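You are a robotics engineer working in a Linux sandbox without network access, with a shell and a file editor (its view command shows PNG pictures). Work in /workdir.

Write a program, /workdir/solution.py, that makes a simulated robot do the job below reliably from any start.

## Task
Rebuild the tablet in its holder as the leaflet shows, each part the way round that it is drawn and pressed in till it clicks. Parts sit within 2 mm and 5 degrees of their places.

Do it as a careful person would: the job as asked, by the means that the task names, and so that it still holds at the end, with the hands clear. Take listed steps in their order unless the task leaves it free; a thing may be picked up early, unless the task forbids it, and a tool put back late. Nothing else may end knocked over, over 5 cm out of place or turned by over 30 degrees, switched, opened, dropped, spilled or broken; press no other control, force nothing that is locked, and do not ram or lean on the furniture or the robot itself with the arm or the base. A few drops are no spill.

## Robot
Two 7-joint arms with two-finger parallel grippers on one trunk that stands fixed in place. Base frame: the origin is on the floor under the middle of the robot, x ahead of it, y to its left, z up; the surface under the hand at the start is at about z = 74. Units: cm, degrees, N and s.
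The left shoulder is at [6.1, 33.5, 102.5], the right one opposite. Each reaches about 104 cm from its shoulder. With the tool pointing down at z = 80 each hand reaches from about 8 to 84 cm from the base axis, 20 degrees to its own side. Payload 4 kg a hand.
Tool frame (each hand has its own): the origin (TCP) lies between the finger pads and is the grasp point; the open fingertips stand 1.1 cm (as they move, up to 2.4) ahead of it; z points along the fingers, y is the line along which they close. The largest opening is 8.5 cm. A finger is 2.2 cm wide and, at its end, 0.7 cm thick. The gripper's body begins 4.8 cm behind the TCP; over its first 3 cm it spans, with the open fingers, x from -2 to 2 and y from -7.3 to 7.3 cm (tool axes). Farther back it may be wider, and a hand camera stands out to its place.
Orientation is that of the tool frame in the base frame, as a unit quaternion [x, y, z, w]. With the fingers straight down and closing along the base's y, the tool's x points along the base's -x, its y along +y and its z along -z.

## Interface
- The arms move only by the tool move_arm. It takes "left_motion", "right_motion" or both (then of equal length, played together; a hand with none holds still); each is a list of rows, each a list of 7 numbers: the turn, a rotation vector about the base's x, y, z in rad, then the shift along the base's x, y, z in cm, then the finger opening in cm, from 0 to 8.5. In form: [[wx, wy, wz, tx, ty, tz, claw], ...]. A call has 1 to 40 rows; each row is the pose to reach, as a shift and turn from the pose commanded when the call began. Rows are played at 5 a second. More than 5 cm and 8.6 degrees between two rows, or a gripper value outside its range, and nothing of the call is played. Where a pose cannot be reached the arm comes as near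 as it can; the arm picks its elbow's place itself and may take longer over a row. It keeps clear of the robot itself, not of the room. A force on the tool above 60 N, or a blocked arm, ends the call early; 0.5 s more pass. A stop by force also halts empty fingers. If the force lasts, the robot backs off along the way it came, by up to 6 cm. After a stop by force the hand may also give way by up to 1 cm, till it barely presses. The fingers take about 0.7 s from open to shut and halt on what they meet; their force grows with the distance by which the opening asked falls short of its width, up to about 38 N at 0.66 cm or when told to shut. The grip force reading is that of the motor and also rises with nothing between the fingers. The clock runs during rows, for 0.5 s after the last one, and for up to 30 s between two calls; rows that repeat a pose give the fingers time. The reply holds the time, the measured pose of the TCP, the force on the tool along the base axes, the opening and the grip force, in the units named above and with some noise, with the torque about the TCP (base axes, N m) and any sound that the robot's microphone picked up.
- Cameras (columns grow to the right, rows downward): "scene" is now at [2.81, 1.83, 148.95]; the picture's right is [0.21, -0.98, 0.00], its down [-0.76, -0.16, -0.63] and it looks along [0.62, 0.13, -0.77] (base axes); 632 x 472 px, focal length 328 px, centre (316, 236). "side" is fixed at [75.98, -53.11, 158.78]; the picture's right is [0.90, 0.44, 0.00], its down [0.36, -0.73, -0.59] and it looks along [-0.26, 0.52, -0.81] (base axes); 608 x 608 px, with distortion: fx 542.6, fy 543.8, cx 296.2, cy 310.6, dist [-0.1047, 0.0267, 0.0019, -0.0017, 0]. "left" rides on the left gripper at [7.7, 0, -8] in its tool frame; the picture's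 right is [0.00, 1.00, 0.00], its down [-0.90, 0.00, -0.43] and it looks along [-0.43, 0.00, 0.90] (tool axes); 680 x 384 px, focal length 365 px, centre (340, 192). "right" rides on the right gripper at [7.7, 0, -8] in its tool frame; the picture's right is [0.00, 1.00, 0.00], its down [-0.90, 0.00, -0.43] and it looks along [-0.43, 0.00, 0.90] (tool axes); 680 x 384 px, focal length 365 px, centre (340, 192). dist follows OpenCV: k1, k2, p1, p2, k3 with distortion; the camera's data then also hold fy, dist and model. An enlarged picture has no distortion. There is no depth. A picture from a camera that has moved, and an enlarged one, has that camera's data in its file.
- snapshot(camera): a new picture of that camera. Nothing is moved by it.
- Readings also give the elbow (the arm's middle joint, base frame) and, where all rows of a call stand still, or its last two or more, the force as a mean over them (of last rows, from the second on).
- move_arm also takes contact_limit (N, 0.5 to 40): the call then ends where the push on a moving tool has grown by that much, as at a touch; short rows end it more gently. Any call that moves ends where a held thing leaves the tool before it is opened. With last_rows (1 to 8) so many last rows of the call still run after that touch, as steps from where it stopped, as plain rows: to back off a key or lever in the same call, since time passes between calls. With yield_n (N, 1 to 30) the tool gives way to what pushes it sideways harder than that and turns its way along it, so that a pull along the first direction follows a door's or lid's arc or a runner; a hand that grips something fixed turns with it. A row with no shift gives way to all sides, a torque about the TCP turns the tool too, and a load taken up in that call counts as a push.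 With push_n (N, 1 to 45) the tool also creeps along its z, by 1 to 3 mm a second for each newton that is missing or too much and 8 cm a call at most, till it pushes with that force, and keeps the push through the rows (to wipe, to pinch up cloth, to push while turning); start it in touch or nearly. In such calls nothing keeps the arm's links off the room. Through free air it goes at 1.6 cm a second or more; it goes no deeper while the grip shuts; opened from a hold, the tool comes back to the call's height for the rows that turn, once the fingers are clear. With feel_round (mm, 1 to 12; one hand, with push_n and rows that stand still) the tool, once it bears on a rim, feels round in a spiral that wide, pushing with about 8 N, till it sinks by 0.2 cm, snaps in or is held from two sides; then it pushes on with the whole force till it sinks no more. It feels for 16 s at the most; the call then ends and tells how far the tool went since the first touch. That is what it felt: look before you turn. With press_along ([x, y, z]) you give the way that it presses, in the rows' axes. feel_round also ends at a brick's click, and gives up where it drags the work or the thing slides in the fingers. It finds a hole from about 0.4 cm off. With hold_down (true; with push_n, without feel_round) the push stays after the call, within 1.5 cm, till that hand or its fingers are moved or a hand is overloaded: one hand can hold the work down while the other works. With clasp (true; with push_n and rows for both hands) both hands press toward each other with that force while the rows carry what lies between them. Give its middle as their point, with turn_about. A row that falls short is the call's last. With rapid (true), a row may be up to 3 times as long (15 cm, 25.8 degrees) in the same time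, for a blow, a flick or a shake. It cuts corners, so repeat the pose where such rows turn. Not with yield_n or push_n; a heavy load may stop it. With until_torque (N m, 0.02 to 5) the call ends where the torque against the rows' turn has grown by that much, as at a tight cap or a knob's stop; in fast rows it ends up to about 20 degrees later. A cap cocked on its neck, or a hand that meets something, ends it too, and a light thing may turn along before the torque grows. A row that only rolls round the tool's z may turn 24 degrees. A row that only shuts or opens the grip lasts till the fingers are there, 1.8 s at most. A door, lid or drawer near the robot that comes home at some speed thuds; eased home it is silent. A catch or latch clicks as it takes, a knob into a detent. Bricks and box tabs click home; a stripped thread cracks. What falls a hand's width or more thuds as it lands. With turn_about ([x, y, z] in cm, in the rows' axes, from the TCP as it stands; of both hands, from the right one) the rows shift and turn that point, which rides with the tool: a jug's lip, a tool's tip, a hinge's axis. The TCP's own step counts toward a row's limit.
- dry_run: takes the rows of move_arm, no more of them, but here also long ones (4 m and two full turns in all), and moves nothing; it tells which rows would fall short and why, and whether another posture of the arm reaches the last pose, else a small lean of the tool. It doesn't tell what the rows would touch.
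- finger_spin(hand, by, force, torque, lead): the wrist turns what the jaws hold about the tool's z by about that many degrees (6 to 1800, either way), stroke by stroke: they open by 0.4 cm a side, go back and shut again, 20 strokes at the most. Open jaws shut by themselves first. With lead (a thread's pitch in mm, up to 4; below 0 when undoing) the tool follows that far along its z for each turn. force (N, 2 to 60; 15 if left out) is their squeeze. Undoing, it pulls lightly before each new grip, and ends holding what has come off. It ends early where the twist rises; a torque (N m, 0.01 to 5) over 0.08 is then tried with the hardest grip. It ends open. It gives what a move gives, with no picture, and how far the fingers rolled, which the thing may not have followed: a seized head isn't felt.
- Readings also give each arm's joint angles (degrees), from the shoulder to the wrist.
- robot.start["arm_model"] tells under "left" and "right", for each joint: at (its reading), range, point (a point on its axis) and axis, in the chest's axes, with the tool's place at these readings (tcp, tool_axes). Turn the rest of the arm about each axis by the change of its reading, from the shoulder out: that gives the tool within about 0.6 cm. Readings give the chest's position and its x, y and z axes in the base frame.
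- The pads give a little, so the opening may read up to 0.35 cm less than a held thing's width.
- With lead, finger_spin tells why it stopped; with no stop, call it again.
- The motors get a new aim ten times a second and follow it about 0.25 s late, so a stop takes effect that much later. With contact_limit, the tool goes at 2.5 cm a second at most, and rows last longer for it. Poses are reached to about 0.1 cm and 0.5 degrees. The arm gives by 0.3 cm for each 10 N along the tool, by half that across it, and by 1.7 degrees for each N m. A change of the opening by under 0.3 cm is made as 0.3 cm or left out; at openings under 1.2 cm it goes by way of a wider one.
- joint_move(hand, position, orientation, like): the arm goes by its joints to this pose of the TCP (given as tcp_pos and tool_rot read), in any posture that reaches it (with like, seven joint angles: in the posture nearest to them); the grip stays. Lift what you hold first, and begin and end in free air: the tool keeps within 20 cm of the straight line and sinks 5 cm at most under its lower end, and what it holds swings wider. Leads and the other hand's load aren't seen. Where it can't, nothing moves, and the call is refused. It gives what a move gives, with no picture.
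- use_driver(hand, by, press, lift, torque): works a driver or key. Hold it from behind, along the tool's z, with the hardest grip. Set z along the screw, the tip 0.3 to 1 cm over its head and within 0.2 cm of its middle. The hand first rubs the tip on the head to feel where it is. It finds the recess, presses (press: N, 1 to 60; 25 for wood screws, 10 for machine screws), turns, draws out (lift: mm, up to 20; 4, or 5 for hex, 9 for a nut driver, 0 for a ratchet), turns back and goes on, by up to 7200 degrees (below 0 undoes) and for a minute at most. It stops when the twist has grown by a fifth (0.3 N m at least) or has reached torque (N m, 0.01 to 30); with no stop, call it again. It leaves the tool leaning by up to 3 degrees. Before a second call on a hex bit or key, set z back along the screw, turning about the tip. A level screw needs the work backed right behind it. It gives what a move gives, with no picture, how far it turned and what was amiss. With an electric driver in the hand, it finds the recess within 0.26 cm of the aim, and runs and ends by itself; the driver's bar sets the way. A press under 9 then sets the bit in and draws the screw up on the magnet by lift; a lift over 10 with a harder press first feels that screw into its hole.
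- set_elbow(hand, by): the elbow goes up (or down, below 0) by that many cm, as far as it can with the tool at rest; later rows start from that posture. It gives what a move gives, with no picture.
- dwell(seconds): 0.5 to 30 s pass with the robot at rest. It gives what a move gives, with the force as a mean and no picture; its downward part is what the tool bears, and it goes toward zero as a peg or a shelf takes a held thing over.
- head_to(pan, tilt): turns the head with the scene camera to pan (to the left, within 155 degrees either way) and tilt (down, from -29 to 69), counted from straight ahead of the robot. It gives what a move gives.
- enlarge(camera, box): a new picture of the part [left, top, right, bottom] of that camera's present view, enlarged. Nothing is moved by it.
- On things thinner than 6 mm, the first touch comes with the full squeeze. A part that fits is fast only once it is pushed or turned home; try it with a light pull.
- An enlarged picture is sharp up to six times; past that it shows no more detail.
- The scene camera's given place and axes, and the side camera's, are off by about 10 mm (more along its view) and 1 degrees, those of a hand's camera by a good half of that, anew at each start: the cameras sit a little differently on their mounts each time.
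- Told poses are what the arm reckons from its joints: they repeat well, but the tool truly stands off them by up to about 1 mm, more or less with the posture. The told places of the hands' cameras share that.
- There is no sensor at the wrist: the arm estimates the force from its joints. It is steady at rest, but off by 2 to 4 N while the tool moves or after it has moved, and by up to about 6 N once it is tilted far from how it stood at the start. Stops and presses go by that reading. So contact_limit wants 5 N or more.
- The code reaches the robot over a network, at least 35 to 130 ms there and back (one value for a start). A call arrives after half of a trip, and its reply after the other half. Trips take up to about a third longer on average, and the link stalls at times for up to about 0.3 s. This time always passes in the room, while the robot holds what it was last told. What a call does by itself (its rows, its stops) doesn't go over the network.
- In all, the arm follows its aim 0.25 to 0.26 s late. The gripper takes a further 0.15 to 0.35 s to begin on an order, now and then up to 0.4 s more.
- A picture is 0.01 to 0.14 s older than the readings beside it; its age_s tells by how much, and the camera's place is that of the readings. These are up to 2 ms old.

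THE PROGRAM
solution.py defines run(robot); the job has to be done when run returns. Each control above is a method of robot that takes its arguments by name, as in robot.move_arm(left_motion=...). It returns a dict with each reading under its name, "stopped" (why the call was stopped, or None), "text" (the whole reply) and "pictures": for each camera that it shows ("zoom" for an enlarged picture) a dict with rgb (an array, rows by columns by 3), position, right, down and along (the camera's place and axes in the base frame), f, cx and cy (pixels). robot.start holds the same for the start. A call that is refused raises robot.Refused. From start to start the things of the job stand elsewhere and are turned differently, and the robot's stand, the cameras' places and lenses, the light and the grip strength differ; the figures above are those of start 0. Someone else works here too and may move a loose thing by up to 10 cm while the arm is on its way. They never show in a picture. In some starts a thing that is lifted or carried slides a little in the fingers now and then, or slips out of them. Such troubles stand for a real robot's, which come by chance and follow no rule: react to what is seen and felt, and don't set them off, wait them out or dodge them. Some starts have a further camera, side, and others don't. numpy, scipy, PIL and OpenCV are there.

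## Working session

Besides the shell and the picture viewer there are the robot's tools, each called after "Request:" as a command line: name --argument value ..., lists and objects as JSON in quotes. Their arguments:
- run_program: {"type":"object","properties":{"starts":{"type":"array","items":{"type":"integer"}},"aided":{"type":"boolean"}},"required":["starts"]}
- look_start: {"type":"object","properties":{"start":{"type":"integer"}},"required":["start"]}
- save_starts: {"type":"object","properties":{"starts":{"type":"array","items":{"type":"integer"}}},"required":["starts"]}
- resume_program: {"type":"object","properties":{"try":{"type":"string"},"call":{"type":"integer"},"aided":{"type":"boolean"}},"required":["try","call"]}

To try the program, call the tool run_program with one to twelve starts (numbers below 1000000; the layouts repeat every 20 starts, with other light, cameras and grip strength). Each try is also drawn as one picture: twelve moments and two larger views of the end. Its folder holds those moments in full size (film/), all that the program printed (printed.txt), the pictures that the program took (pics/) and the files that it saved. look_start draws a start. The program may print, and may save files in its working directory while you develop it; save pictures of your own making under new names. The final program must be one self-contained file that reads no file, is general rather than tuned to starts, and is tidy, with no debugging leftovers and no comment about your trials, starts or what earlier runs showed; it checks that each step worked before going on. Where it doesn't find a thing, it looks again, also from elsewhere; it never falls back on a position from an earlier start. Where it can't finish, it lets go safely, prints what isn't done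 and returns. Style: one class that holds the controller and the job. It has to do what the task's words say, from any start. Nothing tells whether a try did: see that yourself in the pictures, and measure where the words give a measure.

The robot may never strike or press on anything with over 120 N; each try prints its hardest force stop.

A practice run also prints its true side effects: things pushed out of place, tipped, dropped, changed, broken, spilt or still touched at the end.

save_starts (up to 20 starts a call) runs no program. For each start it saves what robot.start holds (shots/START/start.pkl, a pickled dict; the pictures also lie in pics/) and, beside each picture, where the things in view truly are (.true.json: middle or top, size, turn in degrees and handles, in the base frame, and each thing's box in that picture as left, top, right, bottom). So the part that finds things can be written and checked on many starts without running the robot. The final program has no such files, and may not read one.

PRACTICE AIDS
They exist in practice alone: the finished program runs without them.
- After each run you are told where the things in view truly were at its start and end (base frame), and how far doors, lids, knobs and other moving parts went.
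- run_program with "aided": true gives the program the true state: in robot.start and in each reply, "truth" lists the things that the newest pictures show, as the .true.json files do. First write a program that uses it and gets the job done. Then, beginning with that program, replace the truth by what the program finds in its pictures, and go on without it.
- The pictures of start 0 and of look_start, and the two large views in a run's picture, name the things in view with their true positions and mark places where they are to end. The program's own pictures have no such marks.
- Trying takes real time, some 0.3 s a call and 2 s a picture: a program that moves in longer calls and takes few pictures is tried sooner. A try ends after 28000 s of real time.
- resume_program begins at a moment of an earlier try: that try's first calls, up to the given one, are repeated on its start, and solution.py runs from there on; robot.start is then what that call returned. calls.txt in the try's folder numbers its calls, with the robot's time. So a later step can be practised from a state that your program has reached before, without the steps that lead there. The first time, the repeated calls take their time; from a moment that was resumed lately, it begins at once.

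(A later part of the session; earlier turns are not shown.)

```bash
cd /workdir; cat src/b_vision.py
```

```text
# ---------------------------------------------------------------- pictures

def outline(shape, spacing):
    """Points along a shape's edge and their outward normals."""
    points, normals = [], []
    inner = shape.half - shape.corner
    for quarter, sign in enumerate(np.array([(1, 1), (-1, 1), (-1, -1), (1, -1)])):
        axis = quarter % 2
        count = int(round(2 * inner[1 - axis] / spacing))
        normal = np.eye(2)[axis] * sign
        for k in range(count):
            along = inner[1 - axis] * ((2 * k + 1) / count - 1)
            points.append(normal * shape.half + np.eye(2)[1 - axis] * along)
            normals.append(normal)
        count = int(np.ceil(1.5 * shape.corner / spacing))
        for k in range(count):
            angle = np.pi / 2 * (quarter + (k + 0.5) / count)
            normals.append(np.array([np.cos(angle), np.sin(angle)]))
            points.append(inner * sign + shape.corner * normals[-1])
    return shape.middle + np.reshape(points, (-1, 2)), np.reshape(normals, (-1, 2))


def outside(shape, points):
    """How far points lie outside a shape."""
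    beyond = abs(points - shape.middle) - shape.half + shape.corner
    return norm(np.maximum(beyond, 0), axis=-1) + np.minimum(beyond.max(-1), 0) - shape.corner


def edges_of(shapes):
    """Rows of point, normal, whether the edge is a side's foot, and the step in colour across it."""
    rows = []
    for index, shape in enumerate(shapes):
        under = [other for other in shapes[:index] if outside(other, shape.middle) < 0]
        step = np.log(np.add(under[-1].colour, 25) / np.add(shape.colour, 25)) if under else np.zeros(3)
        points, normals = outline(shape, 0.04 + 0.08 * np.sqrt(shape.half.sum()))
        bevel = 0.0 if shape.foot is None else 0.022
        rows += [[*(p - bevel * n), shape.top, *n, 0, 0, *step] for p, n in zip(points, normals)]
        if bevel:
            rows += [[*p, shape.foot + bevel, *n, 0, 1, *step] for p, n in zip(points, normals)]
    return np.array(rows)


def project(view, points):
    local = (np.asarray(points, float) - view.pose[:3, 3]) @ view.pose[:3, :3]
    return view.centre + view.f * local[..., :2] / np.maximum(local[..., 2:], 0.1)


def corners_of(thing, margin):
    return [(*(thing.half + margin) * (u, v), z) for u in (-1, 1) for v in (-1, 1) for z in (thing.foot, thing.height)]


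def hide(view, pose, points):
    """Marks the part of a picture that a body covers."""
    cv2.fillConvexPoly(view.clear, cv2.convexHull(project(view, carry_points(pose, points)).astype(np.int32)), 0)


def sample(image, pixels):
    pixels = (np.clip(pixels, -9, 9999) - 0.5).astype(np.float32)
    return cv2.remap(image, pixels[..., 0], pixels[..., 1], cv2.INTER_LINEAR)


def softened(view, place, size):
    """The picture, blurred by about `size` cm as seen at a place."""
    return cv2.GaussianBlur(view.rgb, (0, 0), max(0.5, size * view.f / norm(place - view.pose[:3, 3])))


def edge_profiles(views, edges, pose, reach):
    """For each edge point in sight: the contrast along a line across it, and how the pose moves it."""
    contrasts, slopes = [np.zeros((0, 41))], [np.zeros((0, 6))]
    for view in views:
        rays = edges[:, :3] - carry_points(inverse(pose), view.pose[:3, 3])
        facing = -np.sum(rays * edges[:, 3:6], 1) / norm(rays, axis=1)
        clear = sample(view.clear, project(view, carry_points(pose, edges[:, :3]))[None])[0] > 0.99
        keep = clear & ((edges[:, 6] == 0) | (facing > 0.2))
        if not keep.any():
            continue
        points, normals, rays = edges[keep, :3], edges[keep, 3:6], rays[keep]
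        lines = points[:, None] + normals[:, None] * (np.arange(-21, 22) * reach / 20)[:, None]
        blur = max(0.02, reach / 18)
        colours = sample(softened(view, pose[:3, 3], blur), project(view, carry_points(pose, lines)))
        steps = (colours[:, 2:] - colours[:, :-2]) / (colours.mean(axis=1, keepdims=True) + 25)
        contrast = norm(steps, axis=2) * max(blur, 0.8 * norm(rays, axis=1).mean() / view.f) / (reach / 10)
        wanted = edges[keep, None, 7:]
        alike = (np.sum(steps * wanted, 2) + 1e-9) / (norm(steps, axis=2) * norm(wanted, axis=2) + 1e-9)
        contrast *= np.clip(1.3 * alike, 0.15, 1)
        seen = normals - np.outer(np.sum(normals * rays, 1) / rays[:, 2], [0, 0, 1])
        contrasts.append(contrast)
        slopes.append(np.c_[seen, np.radians(np.cross(points, seen))])
    return np.vstack(contrasts), np.vstack(slopes)


def guesses(views, edges, pose, reach, angle):
    """The few shifts and turns of a pose, in its own plane, that put its edges on the most contrast."""
    contrast, slopes = edge_profiles(views, edges, pose, reach)
    if len(contrast) < 12:
        return []
    angle = min(angle, 0.7 * reach / max(abs(slopes[:, 5]).max(), 1e-3))
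    shifts = np.linspace(-0.8, 0.8, 25) * reach
    grid = np.array(list(itertools.product(shifts, shifts, np.linspace(-angle, angle, 13))))
    index = np.rint(grid @ slopes[:, [0, 1, 5]].T * 20 / reach).astype(int) + 21
    strength = np.pad(contrast / (contrast + 0.06), ((0, 0), (1, 1)), mode="mean")
    votes, best = strength[np.arange(len(strength)), np.clip(index, 0, 42)].sum(1), []
    enough = 0.8 * votes.max()
    while len(best) < 4 and votes.max() >= enough > 0:
        u, v, yaw = grid[votes.argmax()]
        best.append(pose @ shift(u, v) @ turn(z=yaw))
        votes[np.hypot(grid[:, 0] - u, grid[:, 1] - v) < max(0.1, 0.2 * reach)] = 0
    return best


def refine(views, edges, pose, reach, expected, spread):
    """Pulls a pose onto the nearest edges. Gives it with the share of edge points that then match."""
    spread = np.maximum(spread, 1e-4)
    for span in [reach / 3 ** k for k in range(1, 4) if reach / 3 ** k > 0.15] + [0.12, 0.1]:
        contrast, slopes = edge_profiles(views, edges, pose, span)
        if len(contrast) < 12:
            return pose, 0.0
        offsets, rows, step = np.linspace(-span, span, 41), np.arange(len(contrast)), np.zeros(6)
        peaks = contrast[:, 1:-1] * (contrast[:, 1:-1] >= contrast[:, :-2]) * (contrast[:, 1:-1] > contrast[:, 2:])
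        moved = to_vector(inverse(expected) @ pose)
        for width in np.array([0.4, 0.35, 0.3, 0.3, 0.3]) * span:
            near = np.exp(-0.5 * ((offsets[1:-1] - (slopes @ step)[:, None]) / (1.2 * width)) ** 2)
            best = (peaks * near).argmax(1) + 1
            before, peak, after = (contrast[rows, best + k] for k in (-1, 0, 1))
            between = np.clip((after - before) / (4 * peak - 2 * before - 2 * after + 1e-9), -1, 1)
            found = offsets[best] + between * span / 20
            weight = peak / (peak + 0.06) / (1 + ((found - slopes @ step) / width) ** 2) / (0.5 * span) ** 2
            step = np.linalg.solve(slopes.T * weight @ slopes + np.diag(spread ** -2.0),
                                   slopes.T * weight @ found - moved / spread ** 2)
        pose = pose @ from_vector(step)
    return pose, np.mean((abs(found - slopes @ step) < 0.04) * np.minimum(peak / 0.05, 1))


def fit(views, edges, pose, reach, spread):
    """The pose within `reach` that lays a thing's edges on those in the pictures, and how well (0 to 1).

    `spread` says how uncertain each of the pose's six values is.
    """
    fits = [refine(views, edges, guess, reach, pose, spread)
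            for guess in guesses(views, edges, pose, reach, 3 * spread[5])]
    return max(fits, key=lambda entry: entry[1], default=(pose, 0.0))


def at_height(view, pose, height):
    """The pose slid along its line of sight to another height."""
    ray = pose[:3, 3] - view.pose[:3, 3]
    return shift(*ray * (height - pose[2, 3]) / ray[2]) @ pose


def features(image):
    """Edge directions regardless of sign, and colour regardless of brightness."""
    light = np.log(cv2.GaussianBlur(image, (0, 0), 0.6) + 25)
    gx, gy = (cv2.Sobel(light, cv2.CV_32F, *order, scale=1 / 8) for order in ((1, 0), (0, 1)))
    square = np.sum(gx * gx + gy * gy, 2)
    direction = np.dstack([np.sum(gx * gx - gy * gy, 2), np.sum(2 * gx * gy, 2)]) / (square + 0.01)[..., None]
    colour = np.dstack([light[..., 0] - light[..., 1], light[..., 2] - light[..., :2].mean(2)])
    return cv2.GaussianBlur(direction, (0, 0), 0.8), colour


def floor_grid(half, scale):
    u, v = (np.arange(-round(h * scale), round(h * scale) + 1) / scale for h in half)
    return np.dstack([*np.meshgrid(u, v), np.zeros((len(v), len(u)))])


def drawing(shapes, scale):
    """A thing's picture from above, and the mask of its footprint."""
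    grid = floor_grid(shapes[0].half + 4 / scale, scale)[..., :2]
    image, covers = np.full((*grid.shape[:2], 3), GREY, np.float32), []
    for shape in shapes:
        covers.append(outside(shape, grid) * scale)
        image += (np.clip(0.5 - covers[-1], 0, 1)[..., None] * (shape.colour - image)).astype(np.float32)
    return image, (covers[0] < 2).astype(np.float32), (covers[0] < -1).astype(np.float32)


def search(views, shapes, middle, radius, span=360):
    """The likeliest level poses of a thing within `radius` of `middle`, as (score, pose), best first."""
    size, top = norm(shapes[0].half), shapes[0].top
    scale = min(14.0, 26 / size ** 0.7)
    image, footprint, body = drawing(shapes, scale)
    direction, colour = features(image)
    direction, colour = direction * footprint[..., None], colour * body[..., None]
    grid = floor_grid([radius + size] * 2, scale) + [0, 0, top]
    images = [softened(view, middle, 0.35 / scale) for view in views]

    def match(picture, pattern):
        return cv2.matchTemplate(picture, np.ascontiguousarray(pattern), cv2.TM_CCORR)

    found = []
    for yaw in np.arange(0, min(span, 90), 10 if size < 2.5 else 5):
        frame = shift(*middle) @ turn(z=yaw)
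        above, clear = np.zeros(grid.shape, np.float32), np.zeros(grid.shape[:2], np.float32)
        for view, rgb in zip(views, images):
            pixels = project(view, carry_points(frame, grid))
            fresh = (sample(view.clear, pixels) > 0.99) & (clear == 0)
            above[fresh], clear[fresh] = sample(rgb, pixels)[fresh], 1
        seen_direction, seen_colour = features(above)
        seen_direction *= cv2.erode(clear, np.ones((7, 7)))[..., None]
        for quarter in range(max(1, span // 90)):
            lines, tint, wide, inner = (np.rot90(a, -quarter) for a in (direction, colour, footprint, body))
            energy = match(np.sum(seen_direction ** 2, 2), wide) + 0.1 * np.sum(lines ** 2)
            score = match(seen_direction, lines * (-1) ** quarter) / np.sqrt(energy * np.sum(lines ** 2))
            unlike = match(np.sum(seen_colour ** 2, 2), inner) - 2 * match(seen_colour, tint) + np.sum(tint ** 2)
            score -= 0.8 * np.sqrt(np.maximum(unlike, 0) / inner.sum()) / (1 + norm(tint) / np.sqrt(inner.sum()))
            for _ in range(4):
                _, value, _, spot = cv2.minMaxLoc(score)
                place = (np.array(spot) - (np.array(score.shape[::-1]) - 1) / 2) / scale
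                found.append((value, frame @ shift(*place) @ turn(z=90 * quarter)))
                cv2.circle(score, spot, int(shapes[0].half.min() * scale) + 1, -9, -1)
    best = []
    for value, pose in sorted(found, key=lambda entry: -entry[0]):
        if all(norm(pose[:2, 3] - other[:2, 3]) > shapes[0].half.min() for _, other in best):
            best.append((value, pose))
    return best[:6]
```

```bash
cd /workdir; sed -n 1,360p src/c_job.py
```

```text
# ---------------------------------------------------------------- the robot

DOWN = turn(y=180)
SIDEWAYS = turn(x=-90) @ turn(z=180)  # the fingers point along v and close upright
SHOULDER, WRIST = np.array([6.1, 33.5, 102.5]), 31.0
EASY_REACH, FULL_REACH = 72.0, 73.35   # from the shoulder to the wrist
HOME_JOINTS = [-30, 20, -25, 105, 12, 58, 70]
CORNER, ROUNDING = 0.84, 0.26  # centre and radius of a fingertip's rounded corners
HOVER, CARRY = 4.5, 1.6        # heights for looking and for carrying
ATTEMPTS = 6


def tip(width):
    """How far the fingertips stand ahead of the TCP at an opening."""
    return 2.4 - 5.715 + np.sqrt(5.715 ** 2 - ((width - 1.4) / 2) ** 2)


def tips_at(lean, width, offset):
    """A leaning tool pose with the fingertips' lowest corner at the origin's height, `offset` beside it."""
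    side = 1 if lean >= 0 else -1
    return (shift(side * offset, 0, ROUNDING) @ turn(y=lean) @ DOWN
            @ shift(side * CORNER, 0, ROUNDING - tip(width)))


def lowest(tool, width):
    """The height of the fingertips' lowest point."""
    corners = [(x * CORNER, y * (width / 2 + 0.3), tip(width) - ROUNDING) for x in (-1, 1) for y in (-1, 1)]
    return carry_points(tool, corners)[:, 2].min() - ROUNDING


class Setback(Exception):
    """A step went wrong; it may be tried again."""


class Rebuild:
    """The controller of both arms, and the job."""

    def __init__(self, robot):
        self.robot, self.reply = robot, robot.dwell(seconds=0.5)
        self.hands = [self.new_hand("left", 1), self.new_hand("right", -1)]
        self.poses = {}        # the tablet, and the parts that are in it
        self.loose = {step[0].name: [] for step in STEPS}  # where the other parts were seen lying
        self.holder = None     # the tablet's pose at the start
        self.done = []         # the steps that are finished
        self.clicks = 0        # parts heard to click in, less those heard to pop out
        self.popped = False    # whether one has popped out during this step
        self.last_seen = None  # where this step's part was lost sight of

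    def new_hand(self, name, side):
        hand = Record(name=name, side=side, shoulder=SHOULDER * [1, side, 1], claw=8.5, eye=np.eye(4),
                      floor=76.0, parked=False, held=None)
        hand.aim, hand.plain = self.tool(hand), self.robot.snapshot(camera=name)["pictures"][name]
        hand.mount = inverse(hand.aim) @ self.told_camera(hand.plain)
        return hand

    # ------------------------------------------------------------ moving

    def tool(self, hand):
        pose = shift(*self.reply[hand.name + "_tcp_pos"])
        pose[:3, :3] = Rotation.from_quat(self.reply[hand.name + "_tool_rot"]).as_matrix()
        return pose

    def width(self, hand):
        return self.reply[hand.name + "_grip_width"]

    def force(self, hand):
        return np.array(self.reply[hand.name + "_force"])

    def holds(self, hand):
        return self.reply[hand.name + "_grip_force"] > 4 and self.width(hand) > hand.claw + 0.1

    @staticmethod
    def posture(hand, pose):
        """A tool pose as position, swing from straight down and spin, and the spin as the wrist has it."""
        axis = np.cross([0, 0, -1], pose[:3, 2])
        swing = axis * np.degrees(np.arccos(np.clip(-pose[2, 2], -1, 1))) / max(norm(axis), 1e-9)
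        arm = pose[:3, 3] - WRIST * pose[:3, 2] - hand.shoulder
        bearing = np.degrees(np.arctan2(arm[1], arm[0]))
        wrist = (hand.side * (yaw_of(turn(*-swing) @ pose @ DOWN) - bearing) + 25) % 360 - 25
        return np.r_[pose[:3, 3], swing, bearing + hand.side * wrist], wrist

    @staticmethod
    def stretch(hand, pose):
        return norm(pose[:3, 3] - WRIST * pose[:3, 2] - hand.shoulder)

    def reaches(self, hand, pose, reach=EASY_REACH):
        return self.stretch(hand, pose) <= reach and 5 <= self.posture(hand, pose)[1] <= 305

    def listen(self, reply):
        for line in reply["text"].splitlines():
            if line.startswith("heard"):
                self.clicks += line.count("snap") - line.count("pop")
                self.popped |= "pop" in line
        return reply

    def play(self, hand, rows, **options):
        """Plays (pose, opening) rows. The pose last commanded is kept in hand.aim."""
        hand.parked = False
        for first in range(0, len(rows), 40):
            motion = [[*Rotation.from_matrix((pose @ inverse(hand.aim))[:3, :3]).as_rotvec().tolist(),
                       *(pose[:3, 3] - hand.aim[:3, 3]).tolist(), float(claw)] for pose, claw in rows[first:first + 40]]
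            self.reply = self.listen(self.robot.move_arm(**{hand.name + "_motion": motion}, **options))
            hand.aim, hand.claw = rows[first:first + 40][-1]
            miss = to_vector(inverse(hand.aim) @ self.tool(hand))
            astray = (norm(miss[:3]) > 1 or norm(miss[3:]) > 3) and norm(self.force(hand)) < 4
            if self.reply["stopped"] or astray or "short" in self.reply["text"]:
                hand.aim = self.tool(hand)
                raise Setback(f"the {hand.name} arm stopped: {self.reply['stopped'] or 'out of reach'}")

    def path(self, hand, start, *targets, pace=4.0, claw=None):
        """Rows that lead straight from a pose through the targets."""
        rows, here = [], self.posture(hand, start)[0]
        for target in targets:
            way = self.posture(hand, target)[0] - here
            count = int(max(norm(way[:3]) / pace, np.hypot(norm(way[3:6]), way[6]) / 7.5)) + 1
            for k in range(1, count + 1):
                at = here + way * k / count
                rows.append((from_vector(at[:6]) @ turn(z=at[6]) @ DOWN, hand.claw if claw is None else claw))
            here = here + way
        return rows

    def move(self, hand, *targets, pace=4.0, claw=None, rest=1, **options):
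        rows = self.path(hand, hand.aim, *targets, pace=pace, claw=claw)
        self.play(hand, rows + rows[-1:] * rest, **options)

    def travel(self, hand, target, claw=None):
        """Takes an empty hand to a pose: up first, across, then down."""
        for other in self.hands:
            if other is not hand and other.held is None:
                self.park(other)
        if np.allclose(hand.aim, target, atol=0.003) and claw in (None, hand.claw):
            return
        safe = hand.floor + HOVER + 2
        up, down = ([shift(z=safe - pose[2, 3]) @ pose] if pose[2, 3] < safe - 1 else [] for pose in (hand.aim, target))
        rows = self.path(hand, hand.aim, *up) + self.path(hand, *(up or [hand.aim]), *down, target, claw=claw)
        self.play(hand, rows + rows[-1:])

    def lift(self, hand):
        """Raises an empty hand from what it touches, gently at first; a stop on the way does not end that."""
        start = shift(z=max(0, self.tool(hand)[2, 3] - hand.aim[2, 3])) @ hand.aim
        for _ in range(3):
            with suppress(Setback):
                rows = self.path(hand, hand.aim, shift(z=0.8) @ start, pace=0.4)
                rows += self.path(hand, shift(z=0.8) @ start, shift(z=HOVER) @ start)
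                return self.play(hand, rows + rows[-1:])

    def park(self, hand):
        """Takes a hand up and aside, into a posture with room for its wrist either way."""
        if hand.parked:
            return
        home = shift(40, 44 * hand.side, 102) @ turn(z=90 * hand.side) @ DOWN
        if hand.aim[2, 3] < 96:
            aside = shift(48, 28 * hand.side, 100) @ shift(*-hand.aim[:3, 3]) @ hand.aim
            with suppress(Setback):
                self.move(hand, shift(z=3) @ hand.aim, home if hand.aim[2, 2] < -0.8 else aside)
        self.reply = self.robot.joint_move(hand=hand.name, position=home[:3, 3].tolist(), like=HOME_JOINTS,
                                           orientation=Rotation.from_matrix(home[:3, :3]).as_quat().tolist())
        hand.aim, hand.parked = home, True

    def leaned(self, hand, pose, pivot, least=0):
        """The pose, tipped about a point towards the shoulder just so far that the arm reaches it."""
        away = np.r_[pivot[:2] - hand.shoulder[:2], 0]
        axis = np.cross(away, [0, 0, 1]) / norm(away)
        for angle in range(least, 62, 2):
            tipped = shift(*pivot) @ turn(*axis * angle) @ shift(*-pivot) @ pose
            if self.reaches(hand, tipped):
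                return tipped
        raise Setback("a place is out of reach")

    def nearer_hand(self, place):
        return min(self.hands, key=lambda hand: norm(place - hand.shoulder))

    # ------------------------------------------------------------ looking

    @staticmethod
    def told_camera(picture):
        pose = shift(*picture["position"])
        axes = np.array([picture["right"], picture["down"], picture["along"]]).T
        pose[:3, :3] = Rotation.from_matrix(axes).as_matrix()
        return pose

    def look(self, hand, thing=None, pose=None, margin=0.6):
        """A picture from a hand's camera, enlarged on a thing if one is given, with the fingers masked."""
        if thing is None:
            picture = self.listen(self.robot.snapshot(camera=hand.name))["pictures"][hand.name]
        else:
            plain = hand.plain
            size = np.array(plain["rgb"].shape[1::-1], float)
            whole = Record(pose=self.tool(hand) @ hand.mount @ hand.eye, f=plain["f"], centre=size / 2)
            pixels = np.clip(project(whole, carry_points(pose, corners_of(thing, margin))), 0, size)
            half = size / 2 * np.clip(max(np.ptp(pixels, axis=0) / size), 1 / 6, 1)
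            middle = np.clip((pixels.min(0) + pixels.max(0)) / 2, half, size - half)
            frame = np.r_[middle - half, middle + half].tolist()
            picture = self.listen(self.robot.enlarge(camera=hand.name, box=frame))["pictures"]["zoom"]
        tool = self.told_camera(picture) @ inverse(hand.mount)
        tool[:3, 3] = self.reply[hand.name + "_tcp_pos"]
        view = Record(rgb=np.asarray(picture["rgb"], np.float32), tool=tool, pose=tool @ hand.mount @ hand.eye,
                      f=picture["f"], centre=np.array([picture["cx"], picture["cy"]]))
        view.clear = np.pad(np.ones(np.subtract(view.rgb.shape[:2], 8), np.float32), 4)
        gap = max(self.width(hand), 0) / 2
        for side in (-1, 1):
            hide(view, tool, [(x * wide, side * y, tip(2 * gap) + 0.1 - back) for x in (-1, 1)
                              for back, wide, thick in ((0, 1.2, 0.9), (3.7, 1.3, 1.7), (7.0, 1.5, 3.0))
                              for y in (gap - 0.05, gap + thick)])
        return view

    def view_from_above(self, hand, place, distance, spin=None, lean=0):
        """Brings a hand's camera over a place, and takes a picture."""
        camera = hand.mount @ hand.eye
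        pose = (shift(*place) @ turn(z=hand.side * 180 if spin is None else spin) @ DOWN
                @ shift(*-camera[:3, 3] + distance * np.array([0.25, 0, -0.97])))
        self.travel(hand, self.leaned(hand, pose, place, lean), claw=8.5)
        return self.look(hand)

    # ------------------------------------------------------------ the tablet and the cameras

    def find_tablet(self):
        for place in np.array([(60, 6, 76), (60, 24, 76), (60, -16, 76), (46, 4, 76)], float):
            view = self.view_from_above(self.nearer_hand(place), place, 36)
            score, pose = search([view], TABLET.shapes, place, 22)[0]
            if score > 0.4:
                self.poses[TABLET.name] = pose
                return
        raise Setback("the tablet is not to be seen")

    def calibrate(self, hand):
        """Finds how a hand's camera really sits, from views of the empty tablet and a touch of its floor."""
        sightings, tablet = [], self.poses[TABLET.name]
        for spin, lean in ((180, 0), (250, 0), (180, 24), (100, 0), (30, 0)):
            view = self.view_from_above(hand, tablet[:3, 3], 22, hand.side * spin, lean)
            guess = search([view], TABLET.shapes, tablet[:3, 3], 4)[0][1]
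            fits = [fit([view], TABLET.edges, at_height(view, guess, guess[2, 3] + rise), 0.5, [1, 1, 1, 1, 1, 2])
                    for rise in np.arange(-2, 2.1, 0.5)]
            pose, match = max(fits, key=lambda entry: entry[1])
            if match > 0.5:
                sightings.append((view.tool @ hand.mount, inverse(view.pose) @ pose))
                tablet = self.solve_eye(hand, sightings, tablet)
        if len(sightings) < 3:
            raise Setback("the tablet's marks are not to be seen")
        touch = self.pressing_pose(hand, tablet @ shift(-3.1 * hand.side, -2.5), 0.5)
        self.travel(hand, shift(z=1) @ touch, claw=0.5)
        self.move(hand, shift(z=-0.6) @ touch, pace=0.25)
        felt = tablet[2, 3] + self.tool(hand)[2, 3] - touch[2, 3]
        if felt - tablet[2, 3] < -0.45:
            felt = None
        self.move(hand, shift(z=HOVER) @ touch)
        self.poses[TABLET.name] = self.holder = self.solve_eye(hand, sightings, tablet, felt)
        hand.floor = self.holder[2, 3]

    @staticmethod
    def solve_eye(hand, sightings, tablet, floor=None):
        def misfit(values):
            eye, pose = from_vector(values[:6]), shift(*values[6:9]) @ turn(z=values[9])
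            errors = [to_vector(inverse(pose) @ told @ eye @ seen) / [0.04, 0.04, 0.05, 0.2, 0.2, 0.07]
                      for told, seen in sightings]
            return np.r_[np.ravel(errors), values[:6], 0 if floor is None else (values[8] - floor) / 0.01]

        values = least_squares(misfit, np.r_[to_vector(hand.eye), tablet[:3, 3], yaw_of(tablet)], loss="soft_l1").x
        hand.eye = from_vector(values[:6])
        return shift(*values[6:9]) @ turn(z=values[9])

    def refresh(self, hand, base, thing=None, pose=None):
        """Notes where a base is, as this hand sees it in its present posture, past a part at a pose."""
        edges, known = base.edges, self.poses[base.name]
        for other, into, seat in self.done:
            if into is base:
                edges = edges[outside(other.shapes[0], edges[:, :2] - seat[:2, 3]) > 0.1]
        view = self.look(hand, base, known)
        if thing is not None:
            hide(view, pose, corners_of(thing, 0.15))
        known = levelled(known, hand.floor + (STEPS[-3][2][2, 3] if base is COVER else 0))
        seen, match = max((fit([view], edges, known, reach, [0.3, 0.3, 0.04, 0, 0, 0.3]) for reach in (0.25, 0.8)),
                          key=lambda entry: entry[1])
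        if match > 0.5:
            self.poses[base.name] = seen
        return self.poses[base.name]

    # ------------------------------------------------------------ finding parts

    def missing(self, thing):
        needed = sum(step[0] is thing for step in STEPS[len(self.done):])
        return needed - len(self.loose[thing.name])

    def as_drawn(self, thing, pose):
        """Of the poses in which a part looks the same, the first from the way it is drawn."""
        turned, slack = yaw_of(pose) - yaw_of(self.poses[TABLET.name]), min(thing.span, 90) / 2
        return pose @ turn(z=(turned + slack) % thing.span - slack - turned)

    def survey(self, place, things):
        """Looks round a place for things, and notes where they lie."""
        hand = self.nearer_hand(np.r_[place[:2], 76])
        place = np.r_[place[:2], hand.floor + (STAND if things == [COVER] else PEDESTAL)]
        wide = self.view_from_above(hand, place, 36 if things[0].half.max() > 3 else 32)
        for thing in things:
            fitted = [self.poses[base.name] @ seat for other, base, seat in self.done if other is thing]
            for score, guess in search([wide], thing.shapes, place, 18, thing.span)[:4]:
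                if score < 0.15 or not self.missing(thing):
                    break
                if any(norm(guess[:2, 3] - pose[:2, 3]) < 1 for pose in fitted + self.loose[thing.name]):
                    continue
                view = self.look(hand, thing, guess, 1.0)
                fits = [fit([view], thing.edges, at_height(view, guess, height), 0.8, [1, 1, 0.1, 0, 0, 8])
                        for height in (place[2], hand.floor + MAT - thing.foot, hand.floor + 0.3 - thing.foot)]
                pose, match = max(fits, key=lambda entry: entry[1] + 0.08 * (entry is fits[0]))
                if match > thing.likeness:
                    self.loose[thing.name].append(self.as_drawn(thing, pose))

    def survey_table(self):
        tablet = self.poses[TABLET.name]
        things = list({step[0].name: step[0] for step in STEPS if step[0] is not COVER}.values())
        for place, large in (((27, -1, 0), False), ((-27, 2, 0), True)):
            self.survey(carry_points(tablet, place), [t for t in things if (t.half.max() > 3) == large])

    def find(self, thing):
        """Where a part of this kind lies; looks for it if that is not known."""
        if self.last_seen is not None:
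            self.survey(self.last_seen, [thing])
        side = -1 if thing.half.max() > 3 else 1
        places = [(28, 20), (34, 10), (28, 30)] if thing is COVER else []
        places += [(side * u, v) for u, v in ((27, -1), (34, 7), (34, -10), (18, -12), (18, 4), (0, -4), (0, -18),
                                              (46, -4), (-22, -4))]
        for u, v in places:
            if self.loose[thing.name]:
                break
            self.survey(carry_points(self.poses[TABLET.name], (u, v, 0)), [thing])
        if not self.loose[thing.name]:
            raise Setback("it is not to be seen")
        self.last_seen = self.loose[thing.name][-1][:3, 3]
        return self.loose[thing.name].pop()

    def sight(self, hand, thing, pose, margin=1.0):
        """Looks at a part that should lie near a pose. Gives the picture, the part's pose and the match."""
        view = self.look(hand, thing, pose, margin)
        spread = [1, 1, 0.15, 0.7, 0.4, 3] if thing is COVER else [1, 1, 0, 0, 0, 5]
        fits = [fit([view], thing.edges, pose, 0.8 * margin, spread)]
        if fits[0][1] < thing.likeness:
            view = self.look(hand, thing, pose, margin + 1.5)
            guess = self.as_drawn(thing, search([view], thing.shapes, pose[:3, 3], margin + 1, thing.span)[0][1])
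            fits.append(fit([view], thing.edges, guess, 0.4, spread))
        pose, match = max(fits, key=lambda entry: entry[1])
        if match < 0.75 * thing.likeness:
            raise Setback("it does not lie where it should")
        return view, pose

    def measure(self, hand, thing, pose, over):
        """A lying part's exact pose, from two pictures; the hand ends `over` it."""
        stands = [shift(*np.r_[(over[:3, :3] @ way)[:2], 0]) @ over for way in ((-6, 0, 0), (1, -6, 0), (1, 6, 0))]
        views, rays = [], []
        for stand in (min(stands, key=lambda stand: self.stretch(hand, stand)), over):
            self.travel(hand, stand)
            view, pose = self.sight(hand, thing, pose)
            views.append(view)
            rays.append((pose[:3, 3] - view.pose[:3, 3], view.pose[:3, 3]))
        (first, start), (second, end) = rays
        far = np.linalg.lstsq(np.c_[second, -first], start - end, rcond=None)[0][0]
        pose[:3, 3] = end + far * second
        pose, match = fit(views, thing.edges, pose, 0.15, [0.3, 0.3, 0.3, 0, 0, 2])
        if match < 0.6:
```

```bash
cd /workdir; sed -n 360,700p src/c_job.py
```

```text
        if match < 0.6:
            raise Setback("it does not lie flat where it was seen")
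        for level in hand.floor + np.array([PEDESTAL, MAT, TABLE]):
            if abs(pose[2, 3] - level) < 0.15:
                pose = at_height(views[-1], pose, (pose[2, 3] + level) / 2)
        return pose

    def free_spot(self, hand):
        """A bare spot of the table before the tablet that both hands reach."""
        spots = [self.poses[TABLET.name] @ shift(u, v, TABLE) for u in (-4, 0, 4) for v in (-12, -16)]
        view, costs = self.view_from_above(hand, spots[2][:3, 3], 28), []
        for spot in spots:
            colours = sample(softened(view, spot[:3, 3], 0.2), project(view, carry_points(spot, floor_grid((3, 3), 3))))
            far = max(self.stretch(each, shift(z=HOVER + 2.5) @ spot @ DOWN) for each in self.hands)
            costs.append(abs(colours - np.median(colours, axis=(0, 1))).max() + 10 * max(0, far - 70))
        return spots[np.argmin(costs)]

    # ------------------------------------------------------------ handling parts

    def plan(self, thing, pose, goal, steepest):
        """The hand and grip that take a part from its pose to the goal with the least lean, or None."""
        plans = []
        low = thing.low if abs(pose[2, 3] - self.holder[2, 3] - PEDESTAL) < 0.4 else min(-0.06, thing.low + 0.2)
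        for hand, axis, flip, lean, roll in itertools.product(
                self.hands, thing.across, (0, 180), range(-steepest, steepest + 1, 2), (0, -3, 3, -6, 6)):
            width = 2 * thing.half["uv".index(axis)]
            offset = min(CORNER, 0.09 / np.tan(np.radians(max(abs(lean), 1))))
            grip = turn(z=flip + 90 * (axis == "u")) @ shift(z=low - width / 2 * np.sin(np.radians(abs(roll))))
            grip = grip @ turn(x=roll) @ tips_at(lean, width, offset)
            ends = [shift(z=HOVER) @ end @ grip for end in (pose, goal)]
            stretch = max(self.stretch(hand, end) for end in ends)
            if stretch <= FULL_REACH and all(self.reaches(hand, end, FULL_REACH) for end in ends):
                wrists = [self.posture(hand, end)[1] for end in ends]
                cost = (max(lean, -2 * lean) + 8 * abs(roll) + 2 * hand.parked + 8 * max(0, stretch - EASY_REACH)
                        + 0.02 * abs(wrists[0] - wrists[1]) + 0.03 * max(0, 30 - min(wrists), max(wrists) - 270))
                plans.append(Record(cost=cost, hand=hand, grip=grip, width=width))
        return min(plans, key=lambda plan: plan.cost, default=None)

    def pick(self, thing, pose, plan):
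        """Grips a lying part and lifts it."""
        hand, over = plan.hand, shift(z=HOVER) @ pose @ plan.grip
        self.travel(hand, over, claw=plan.width + 0.8)
        pose = self.measure(hand, thing, pose, over)
        grasp = pose @ plan.grip
        self.move(hand, shift(z=1.5) @ grasp, rest=0)
        self.move(hand, grasp, pace=0.4)
        self.move(hand, grasp, claw=plan.width - 0.3, rest=3)
        view = self.look(hand, thing, pose)
        pose, match = fit([view], thing.edges, pose, 0.3, [0.2, 0.2, 0, 0, 0, 3])
        if match < 0.5 or not self.holds(hand) or abs(self.width(hand) - plan.width) > 0.25:
            raise Setback("the grip missed it")
        hand.held = inverse(view.tool) @ pose
        self.move(hand, shift(z=max(1, hand.floor + CARRY - pose[2, 3])) @ grasp, pace=0.7, rest=0)

    def look_at_held(self, hand, thing):
        """Checks that a part is still held, and notes how."""
        if not self.holds(hand):
            raise Setback("it slipped out of the fingers")
        view = self.look(hand, thing, self.tool(hand) @ hand.held)
        pose, match = max((fit([view], thing.edges, view.tool @ hand.held, reach, [0.2, 0.2, 0, 0, 0, 2])
                           for reach in (0.4, 1.0)), key=lambda entry: entry[1])
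        if match > 0.5:
            hand.held = inverse(view.tool) @ pose

    def set_down(self, hand, thing, goal, base=None):
        """Carries a held part over the goal, lowers it and lets go. With a base the goal is a place in that."""
        place = goal if base is None else self.poses[base.name] @ goal
        height = max(hand.floor, place[2, 3]) + CARRY
        self.move(hand, *[levelled(end, height) @ inverse(hand.held) for end in (hand.aim @ hand.held, place)],
                  pace=3.0, rest=2)
        self.look_at_held(hand, thing)
        ground = place[2, 3] + 0.03
        if base is not None:
            place = self.refresh(hand, base, thing, self.tool(hand) @ hand.held) @ goal
            ground = self.poses[base.name][2, 3] + thing.clear
        target = place @ inverse(hand.held)
        target = shift(z=max(0, ground - lowest(target, self.width(hand)))) @ target
        self.move(hand, shift(z=0.5) @ target, pace=0.5)
        self.move(hand, target, pace=0.15)
        self.release(hand)
        return place

    def release(self, hand):
        """Opens the fingers a little and lifts them."""
        if hand.held is not None:
            self.last_seen, hand.held = (hand.aim @ hand.held)[:3, 3], None
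        with suppress(Setback):
            self.move(hand, hand.aim, claw=min(8.5, self.width(hand) + 0.3), rest=3)
        self.lift(hand)

    def bring(self, thing, pose, base, seat):
        """Lays a part in its place, by way of the table if no one hand reaches both ends. Gives the hand."""
        goal = shift(z=DETENT) @ seat
        plan = self.plan(thing, pose, self.poses[base.name] @ goal, 16)
        if plan is None or plan.cost > 20:
            spot = self.free_spot(self.nearer_hand(pose[:3, 3]))
            legs = [self.plan(thing, *ends, 30) for ends in ((pose, spot), (spot, self.poses[base.name] @ goal))]
            if None not in legs and (plan is None or legs[0].cost + legs[1].cost + 10 < plan.cost):
                self.pick(thing, pose, legs[0])
                pose, plan = self.set_down(legs[0].hand, thing, spot), legs[1]
        if plan is None:
            raise Setback("it is out of reach")
        self.pick(thing, pose, plan)
        self.set_down(plan.hand, thing, goal, base)
        return plan.hand

    # ------------------------------------------------------------ pressing

    def pressing_pose(self, hand, spot, claw=0.0):
        """The pose in which a hand's fingertips touch a spot; spread ones stand side by side along u."""
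        wrist = self.posture(hand, hand.aim)[1]
        poses = [(max(lean, -2 * lean) + 0.02 * abs(self.posture(hand, pose)[1] - wrist), pose)
                 for lean in range(-12, 41, 2) for spin in ((90, 270) if claw > 1 else (0, 90, 180, 270))
                 for pose in [spot @ turn(z=spin) @ tips_at(lean, claw, CORNER if lean == 0 else 0)]
                 if self.reaches(hand, shift(z=HOVER) @ pose)]
        if not poses:
            raise Setback("a place is out of reach")
        return min(poses, key=lambda entry: entry[0])[1]

    @staticmethod
    def dive(hand, depth):
        """The shift that presses straight down: the arm's give would else push outward."""
        inward = hand.shoulder[:2] - hand.aim[:2, 3]
        return shift(*0.2 * depth * inward / norm(inward), -depth)

    def draw(self, hand, spot, way, claw):
        """Sets the fingertips on a spot and draws what lies there along."""
        touch = self.pressing_pose(hand, spot, claw)
        self.travel(hand, shift(z=HOVER) @ touch, claw=claw)
        self.move(hand, shift(z=0.6) @ touch, pace=2)
        self.move(hand, self.dive(hand, 0.35) @ touch, pace=0.2)
        self.move(hand, self.dive(hand, 0.35) @ way @ touch, pace=0.12, rest=2)
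        self.move(hand, shift(z=0.3) @ way @ touch, pace=0.3, rest=0)
        self.lift(hand)

    def misfit(self, hand, thing, base, seat, pose):
        """Looks at a part near a pose. Gives its pose, its place, and how far it is off at its middle and in turn."""
        place = (self.poses[base.name] if thing is COVER else self.refresh(hand, base, thing, pose)) @ seat
        pose = self.sight(hand, thing, pose, 2.0 if thing is COVER else 0.7)[1]
        error = to_vector(inverse(place) @ pose)
        return pose, place, norm(error[:2]), abs(error[5]) * (thing.span > 1)

    def square(self, hand, thing, base, seat, pose):
        """Draws a part that lies at or beside its place into that place. Gives the place."""
        top, claw = shift(*thing.presses[0], thing.height), thing.spread * (thing is COVER)
        for attempt in range(6):
            touch = self.pressing_pose(hand, levelled(pose) @ top, claw)
            self.travel(hand, shift(z=HOVER + 2 * (thing is COVER)) @ touch, claw=claw)
            pose, place, off, turned = self.misfit(hand, thing, base, seat, pose)
            slack = 0.12 + 0.03 * attempt
            if off < slack and turned < min(2.5 + 0.3 * attempt, np.degrees(slack / norm(thing.half))):
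                return place
            goal = levelled(place, pose[2, 3]) if thing.span > 1 else shift(*(place - pose)[:2, 3]) @ pose
            self.draw(hand, levelled(pose) @ top, goal @ inverse(levelled(pose)), thing.spread)
            pose = place
        raise Setback("it does not go into its place")

    def press(self, hand, spot):
        """Presses on a spot with shut fingertips, harder and harder and giving way to the sides, till a click."""
        touch = self.pressing_pose(hand, spot)
        self.travel(hand, shift(z=HOVER) @ touch, claw=0)
        self.move(hand, shift(z=0.4) @ touch, pace=2, rest=2)
        rest, clicks, aim, load = self.force(hand), self.clicks, touch, np.zeros(3)
        with suppress(Setback):
            while self.clicks == clicks and load[2] < 46 and aim[2, 3] > touch[2, 3] - 3.5:
                give = load[:2] - np.clip(load[:2], -2, 2)
                aim = shift(*give / 40) @ self.dive(hand, 0.4) @ aim
                stir = [shift(x, y) @ aim for x, y in 0.2 * np.array([(1, 0), (0, 1), (-1, 0), (0, -1)]) if load[2] > 24]
                self.move(hand, aim, *stir, aim, pace=0.3, rest=0)
                load = self.force(hand) - rest
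            self.move(hand, touch, pace=0.5, rest=0)
        self.lift(hand)

    def press_home(self, hand, thing, base, place):
        """Presses a part in; if one has popped out meanwhile, also those near it."""
        spots = [place @ shift(*spot, thing.height) for spot in (thing.presses * 2)[:3]]
        others = [self.poses[into.name] @ seat @ shift(*other.presses[0], other.height)
                  for other, into, seat in self.done if (base is COVER) == (COVER in (other, into))]
        others.sort(key=lambda spot: norm(spot[:3, 3] - place[:3, 3]))
        for spot in spots + others[:4] * (self.popped and thing is not COVER):
            if self.clicks <= len(self.done):
                self.press(hand, spot)
        if self.clicks <= len(self.done):
            raise Setback("it does not click in")

    # ------------------------------------------------------------ the back cover

    @staticmethod
    def hinged(cover, tilt):
        """A pose of the cover with its near edge raised about its far edge."""
        return cover @ shift(*FAR_EDGE) @ turn(x=-tilt) @ shift(*-FAR_EDGE)

    @staticmethod
    def under_edge(grip, pitch, width, back=0.0):
        """A grip on the cover's near edge, opened about its lower pad, drawn back and pitched about that edge."""
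        return (shift(*NEAR_EDGE) @ turn(x=-pitch) @ shift(*-NEAR_EDGE) @ grip
                @ shift(0, (width - THICKNESS) / 2, tip(THICKNESS) - tip(width) - back))

    def pinch_cover(self, hand, cover):
        """Slides a finger under the cover's near edge, shuts the grip and raises that edge."""
        grip = shift(*NEAR_EDGE) @ SIDEWAYS @ shift(0, THICKNESS / 2, 1.9 - tip(THICKNESS))
        ready = shift(z=-0.15) @ cover @ self.under_edge(grip, 34, 3.0)
        before = cover @ shift(y=-3.2) @ inverse(cover) @ ready
        self.travel(hand, before, claw=3.0)
        self.move(hand, ready, pace=0.8)
        self.play(hand, [(cover @ self.under_edge(grip, 34, width), width) for width in (2.8, 2.5, 2.2, 2.0, 2.0)])
        rows = []
        for share in np.linspace(0, 1, 13)[1:]:
            pitch = 34 * (1 - share)
            width = (THICKNESS + 1.9 * np.sin(np.radians(pitch))) / np.cos(np.radians(pitch))
            rows.append((self.hinged(cover, 16 * share) @ self.under_edge(grip, pitch, width), width - 0.4 if width > 1.6 else 0))
        self.play(hand, rows + rows[-1:] * 2)
        if abs(self.width(hand) - THICKNESS) > 0.25:
            raise Setback("the grip missed it")
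        hand.held = inverse(grip)

    def carry_cover(self, hand, cover, seat):
        """Draws the cover back from the leaflet's side and takes it over the tablet."""
        height = cover[2, 3] + 1.5
        back = levelled(shift(y=cover[1, 3] - seat[1, 3]) @ seat @ shift(y=-1), height)
        stations = [levelled(cover, height), shift(*back[:2, 3] - cover[:2, 3] + [3, 0]) @ levelled(cover, height), back]
        stations += [shift(y=share * (seat[1, 3] - back[1, 3])) @ back for share in (0.25, 0.5, 0.75, 1)]
        tools = [next(tool for tilt in range(16, 80, 4) for tool in [self.hinged(station, tilt) @ inverse(hand.held)]
                      if self.stretch(hand, tool) > 34 or tilt > 70) for station in stations]
        self.move(hand, *tools, pace=2.0, rest=0)
        self.move(hand, shift(z=0.8) @ self.hinged(seat, 13) @ inverse(hand.held), pace=1.0, rest=2)

    def lay_cover(self, hand, seat):
        """Sets the held cover's far edge on the tablet and lets its near edge slide off the finger."""
        other, expected = self.hands[0], self.tool(hand) @ hand.held
        self.view_from_above(other, expected[:3, 3], 30)
        view = self.look(other, COVER, expected, 2.0)
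        pose, match = max((fit([view], COVER.edges, expected @ shift(y=slid), 1.0, [1, 1, 0.3, 3, 3, 3])
                           for slid in (0, 1.2)), key=lambda entry: entry[1])
        if match > 0.4:
            hand.held = inverse(self.tool(hand)) @ pose
        grip = inverse(hand.held)
        depth = carry_points(grip, (0, 0, tip(THICKNESS)))[1] - NEAR_EDGE[1]
        self.move(hand, shift(z=0.05) @ self.hinged(seat, 13) @ grip, pace=0.2)
        hand.held, self.last_seen = None, seat[:3, 3]
        rows = [(self.hinged(seat, 13) @ self.under_edge(grip, 0, width), width) for width in (1.3, 1.9, 2.5, 3, 3)]
        for share in np.linspace(0, 1, 9)[1:]:
            rows.append((self.hinged(seat, 13 - 3.5 * share) @ self.under_edge(grip, 32 * share, 3), 3))
        for share in np.linspace(0, 1, 13)[1:]:
            rows.append((self.hinged(seat, 9.5 - 6 * share) @ self.under_edge(grip, 32 + 8 * share, 3, share * depth), 3))
        self.play(hand, rows)
        self.move(hand, seat @ shift(y=-1.5, z=0.2) @ inverse(seat) @ hand.aim, pace=0.3, rest=0)
        self.move(hand, shift(-2, 0, 8) @ hand.aim)

    def bring_cover(self, cover, seat):
        """Lays the cover on the tablet. Gives the hand that is nearer to it."""
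        hand = self.hands[1]
        over = self.leaned(hand, cover @ shift(0, -3, 14) @ turn(z=270) @ DOWN, cover[:3, 3])
        cover = self.measure(hand, COVER, cover, over)
        self.pinch_cover(hand, cover)
        self.carry_cover(hand, cover, seat)
        self.lay_cover(hand, seat)
        return self.nearer_hand(seat[:3, 3])

    # ------------------------------------------------------------ the job

    def fit_part(self, thing, base, seat):
        """One attempt at a step, from whatever state the last one left."""
        place, resting = self.poses[base.name] @ seat, shift(z=DETENT) @ seat
        hand = self.nearer_hand(place[:3, 3])
        if self.clicks <= len(self.done):
            pose = self.find(thing)
            error = to_vector(inverse(place) @ pose)
            if norm(error[:2]) > (4 if thing is COVER else 1.5) or abs(error[5]) > 30:
                hand = self.bring_cover(pose, place) if thing is COVER else self.bring(thing, pose, base, seat)
                pose = self.poses[base.name] @ resting
            place = self.square(hand, thing, base, resting, levelled(pose, place[2, 3] + DETENT))
            self.press_home(hand, thing, base, place)
        else:
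            self.travel(hand, shift(z=HOVER) @ self.pressing_pose(hand, place @ shift(z=thing.height)), claw=0)
        pose, _, off, turned = self.misfit(hand, thing, base, seat, self.poses[base.name] @ seat)
        if off > 0.2 or turned > 5:
            raise Setback("it does not sit right in its place")
        self.poses[thing.name] = pose

    def recover(self):
        """Puts down what is held and lifts the hands."""
        for hand in self.hands:
            if hand.held is not None and self.holds(hand):
                with suppress(Setback):
                    drop = hand.floor + TABLE - lowest(hand.aim, self.width(hand))
                    self.move(hand, shift(z=drop) @ hand.aim, pace=0.3, contact_limit=6)
            if not hand.parked:
                self.release(hand)

    def prepare(self):
        for hand in self.hands:
            self.park(hand)
        self.find_tablet()
        for hand in self.hands:
            self.calibrate(hand)
        self.survey_table()

    def persist(self, name, task, *arguments):
        """Tries a task a few times. Gives whether it worked."""
        self.last_seen, self.popped = None, False
        for _ in range(ATTEMPTS):
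            try:
                task(*arguments)
                return True
            except (Setback, self.robot.Refused) as trouble:
                print(f"{name}: {trouble}")
                self.recover()
        return False

    def do_step(self, step):
        return self.persist(step[0].name, self.fit_part, *step)

    def run(self):
        if self.persist(TABLET.name, self.prepare):
            for step in STEPS:
                if not self.do_step(step):
                    break
                self.done.append(step)
        for hand in self.hands:
            with suppress(self.robot.Refused):
                self.park(hand)
        left = [step[0].name for step in STEPS[len(self.done):]]
        print("Not fitted: " + ", ".join(left) if left else "The tablet is rebuilt.")


def run(robot):
    Rebuild(robot).run()
```

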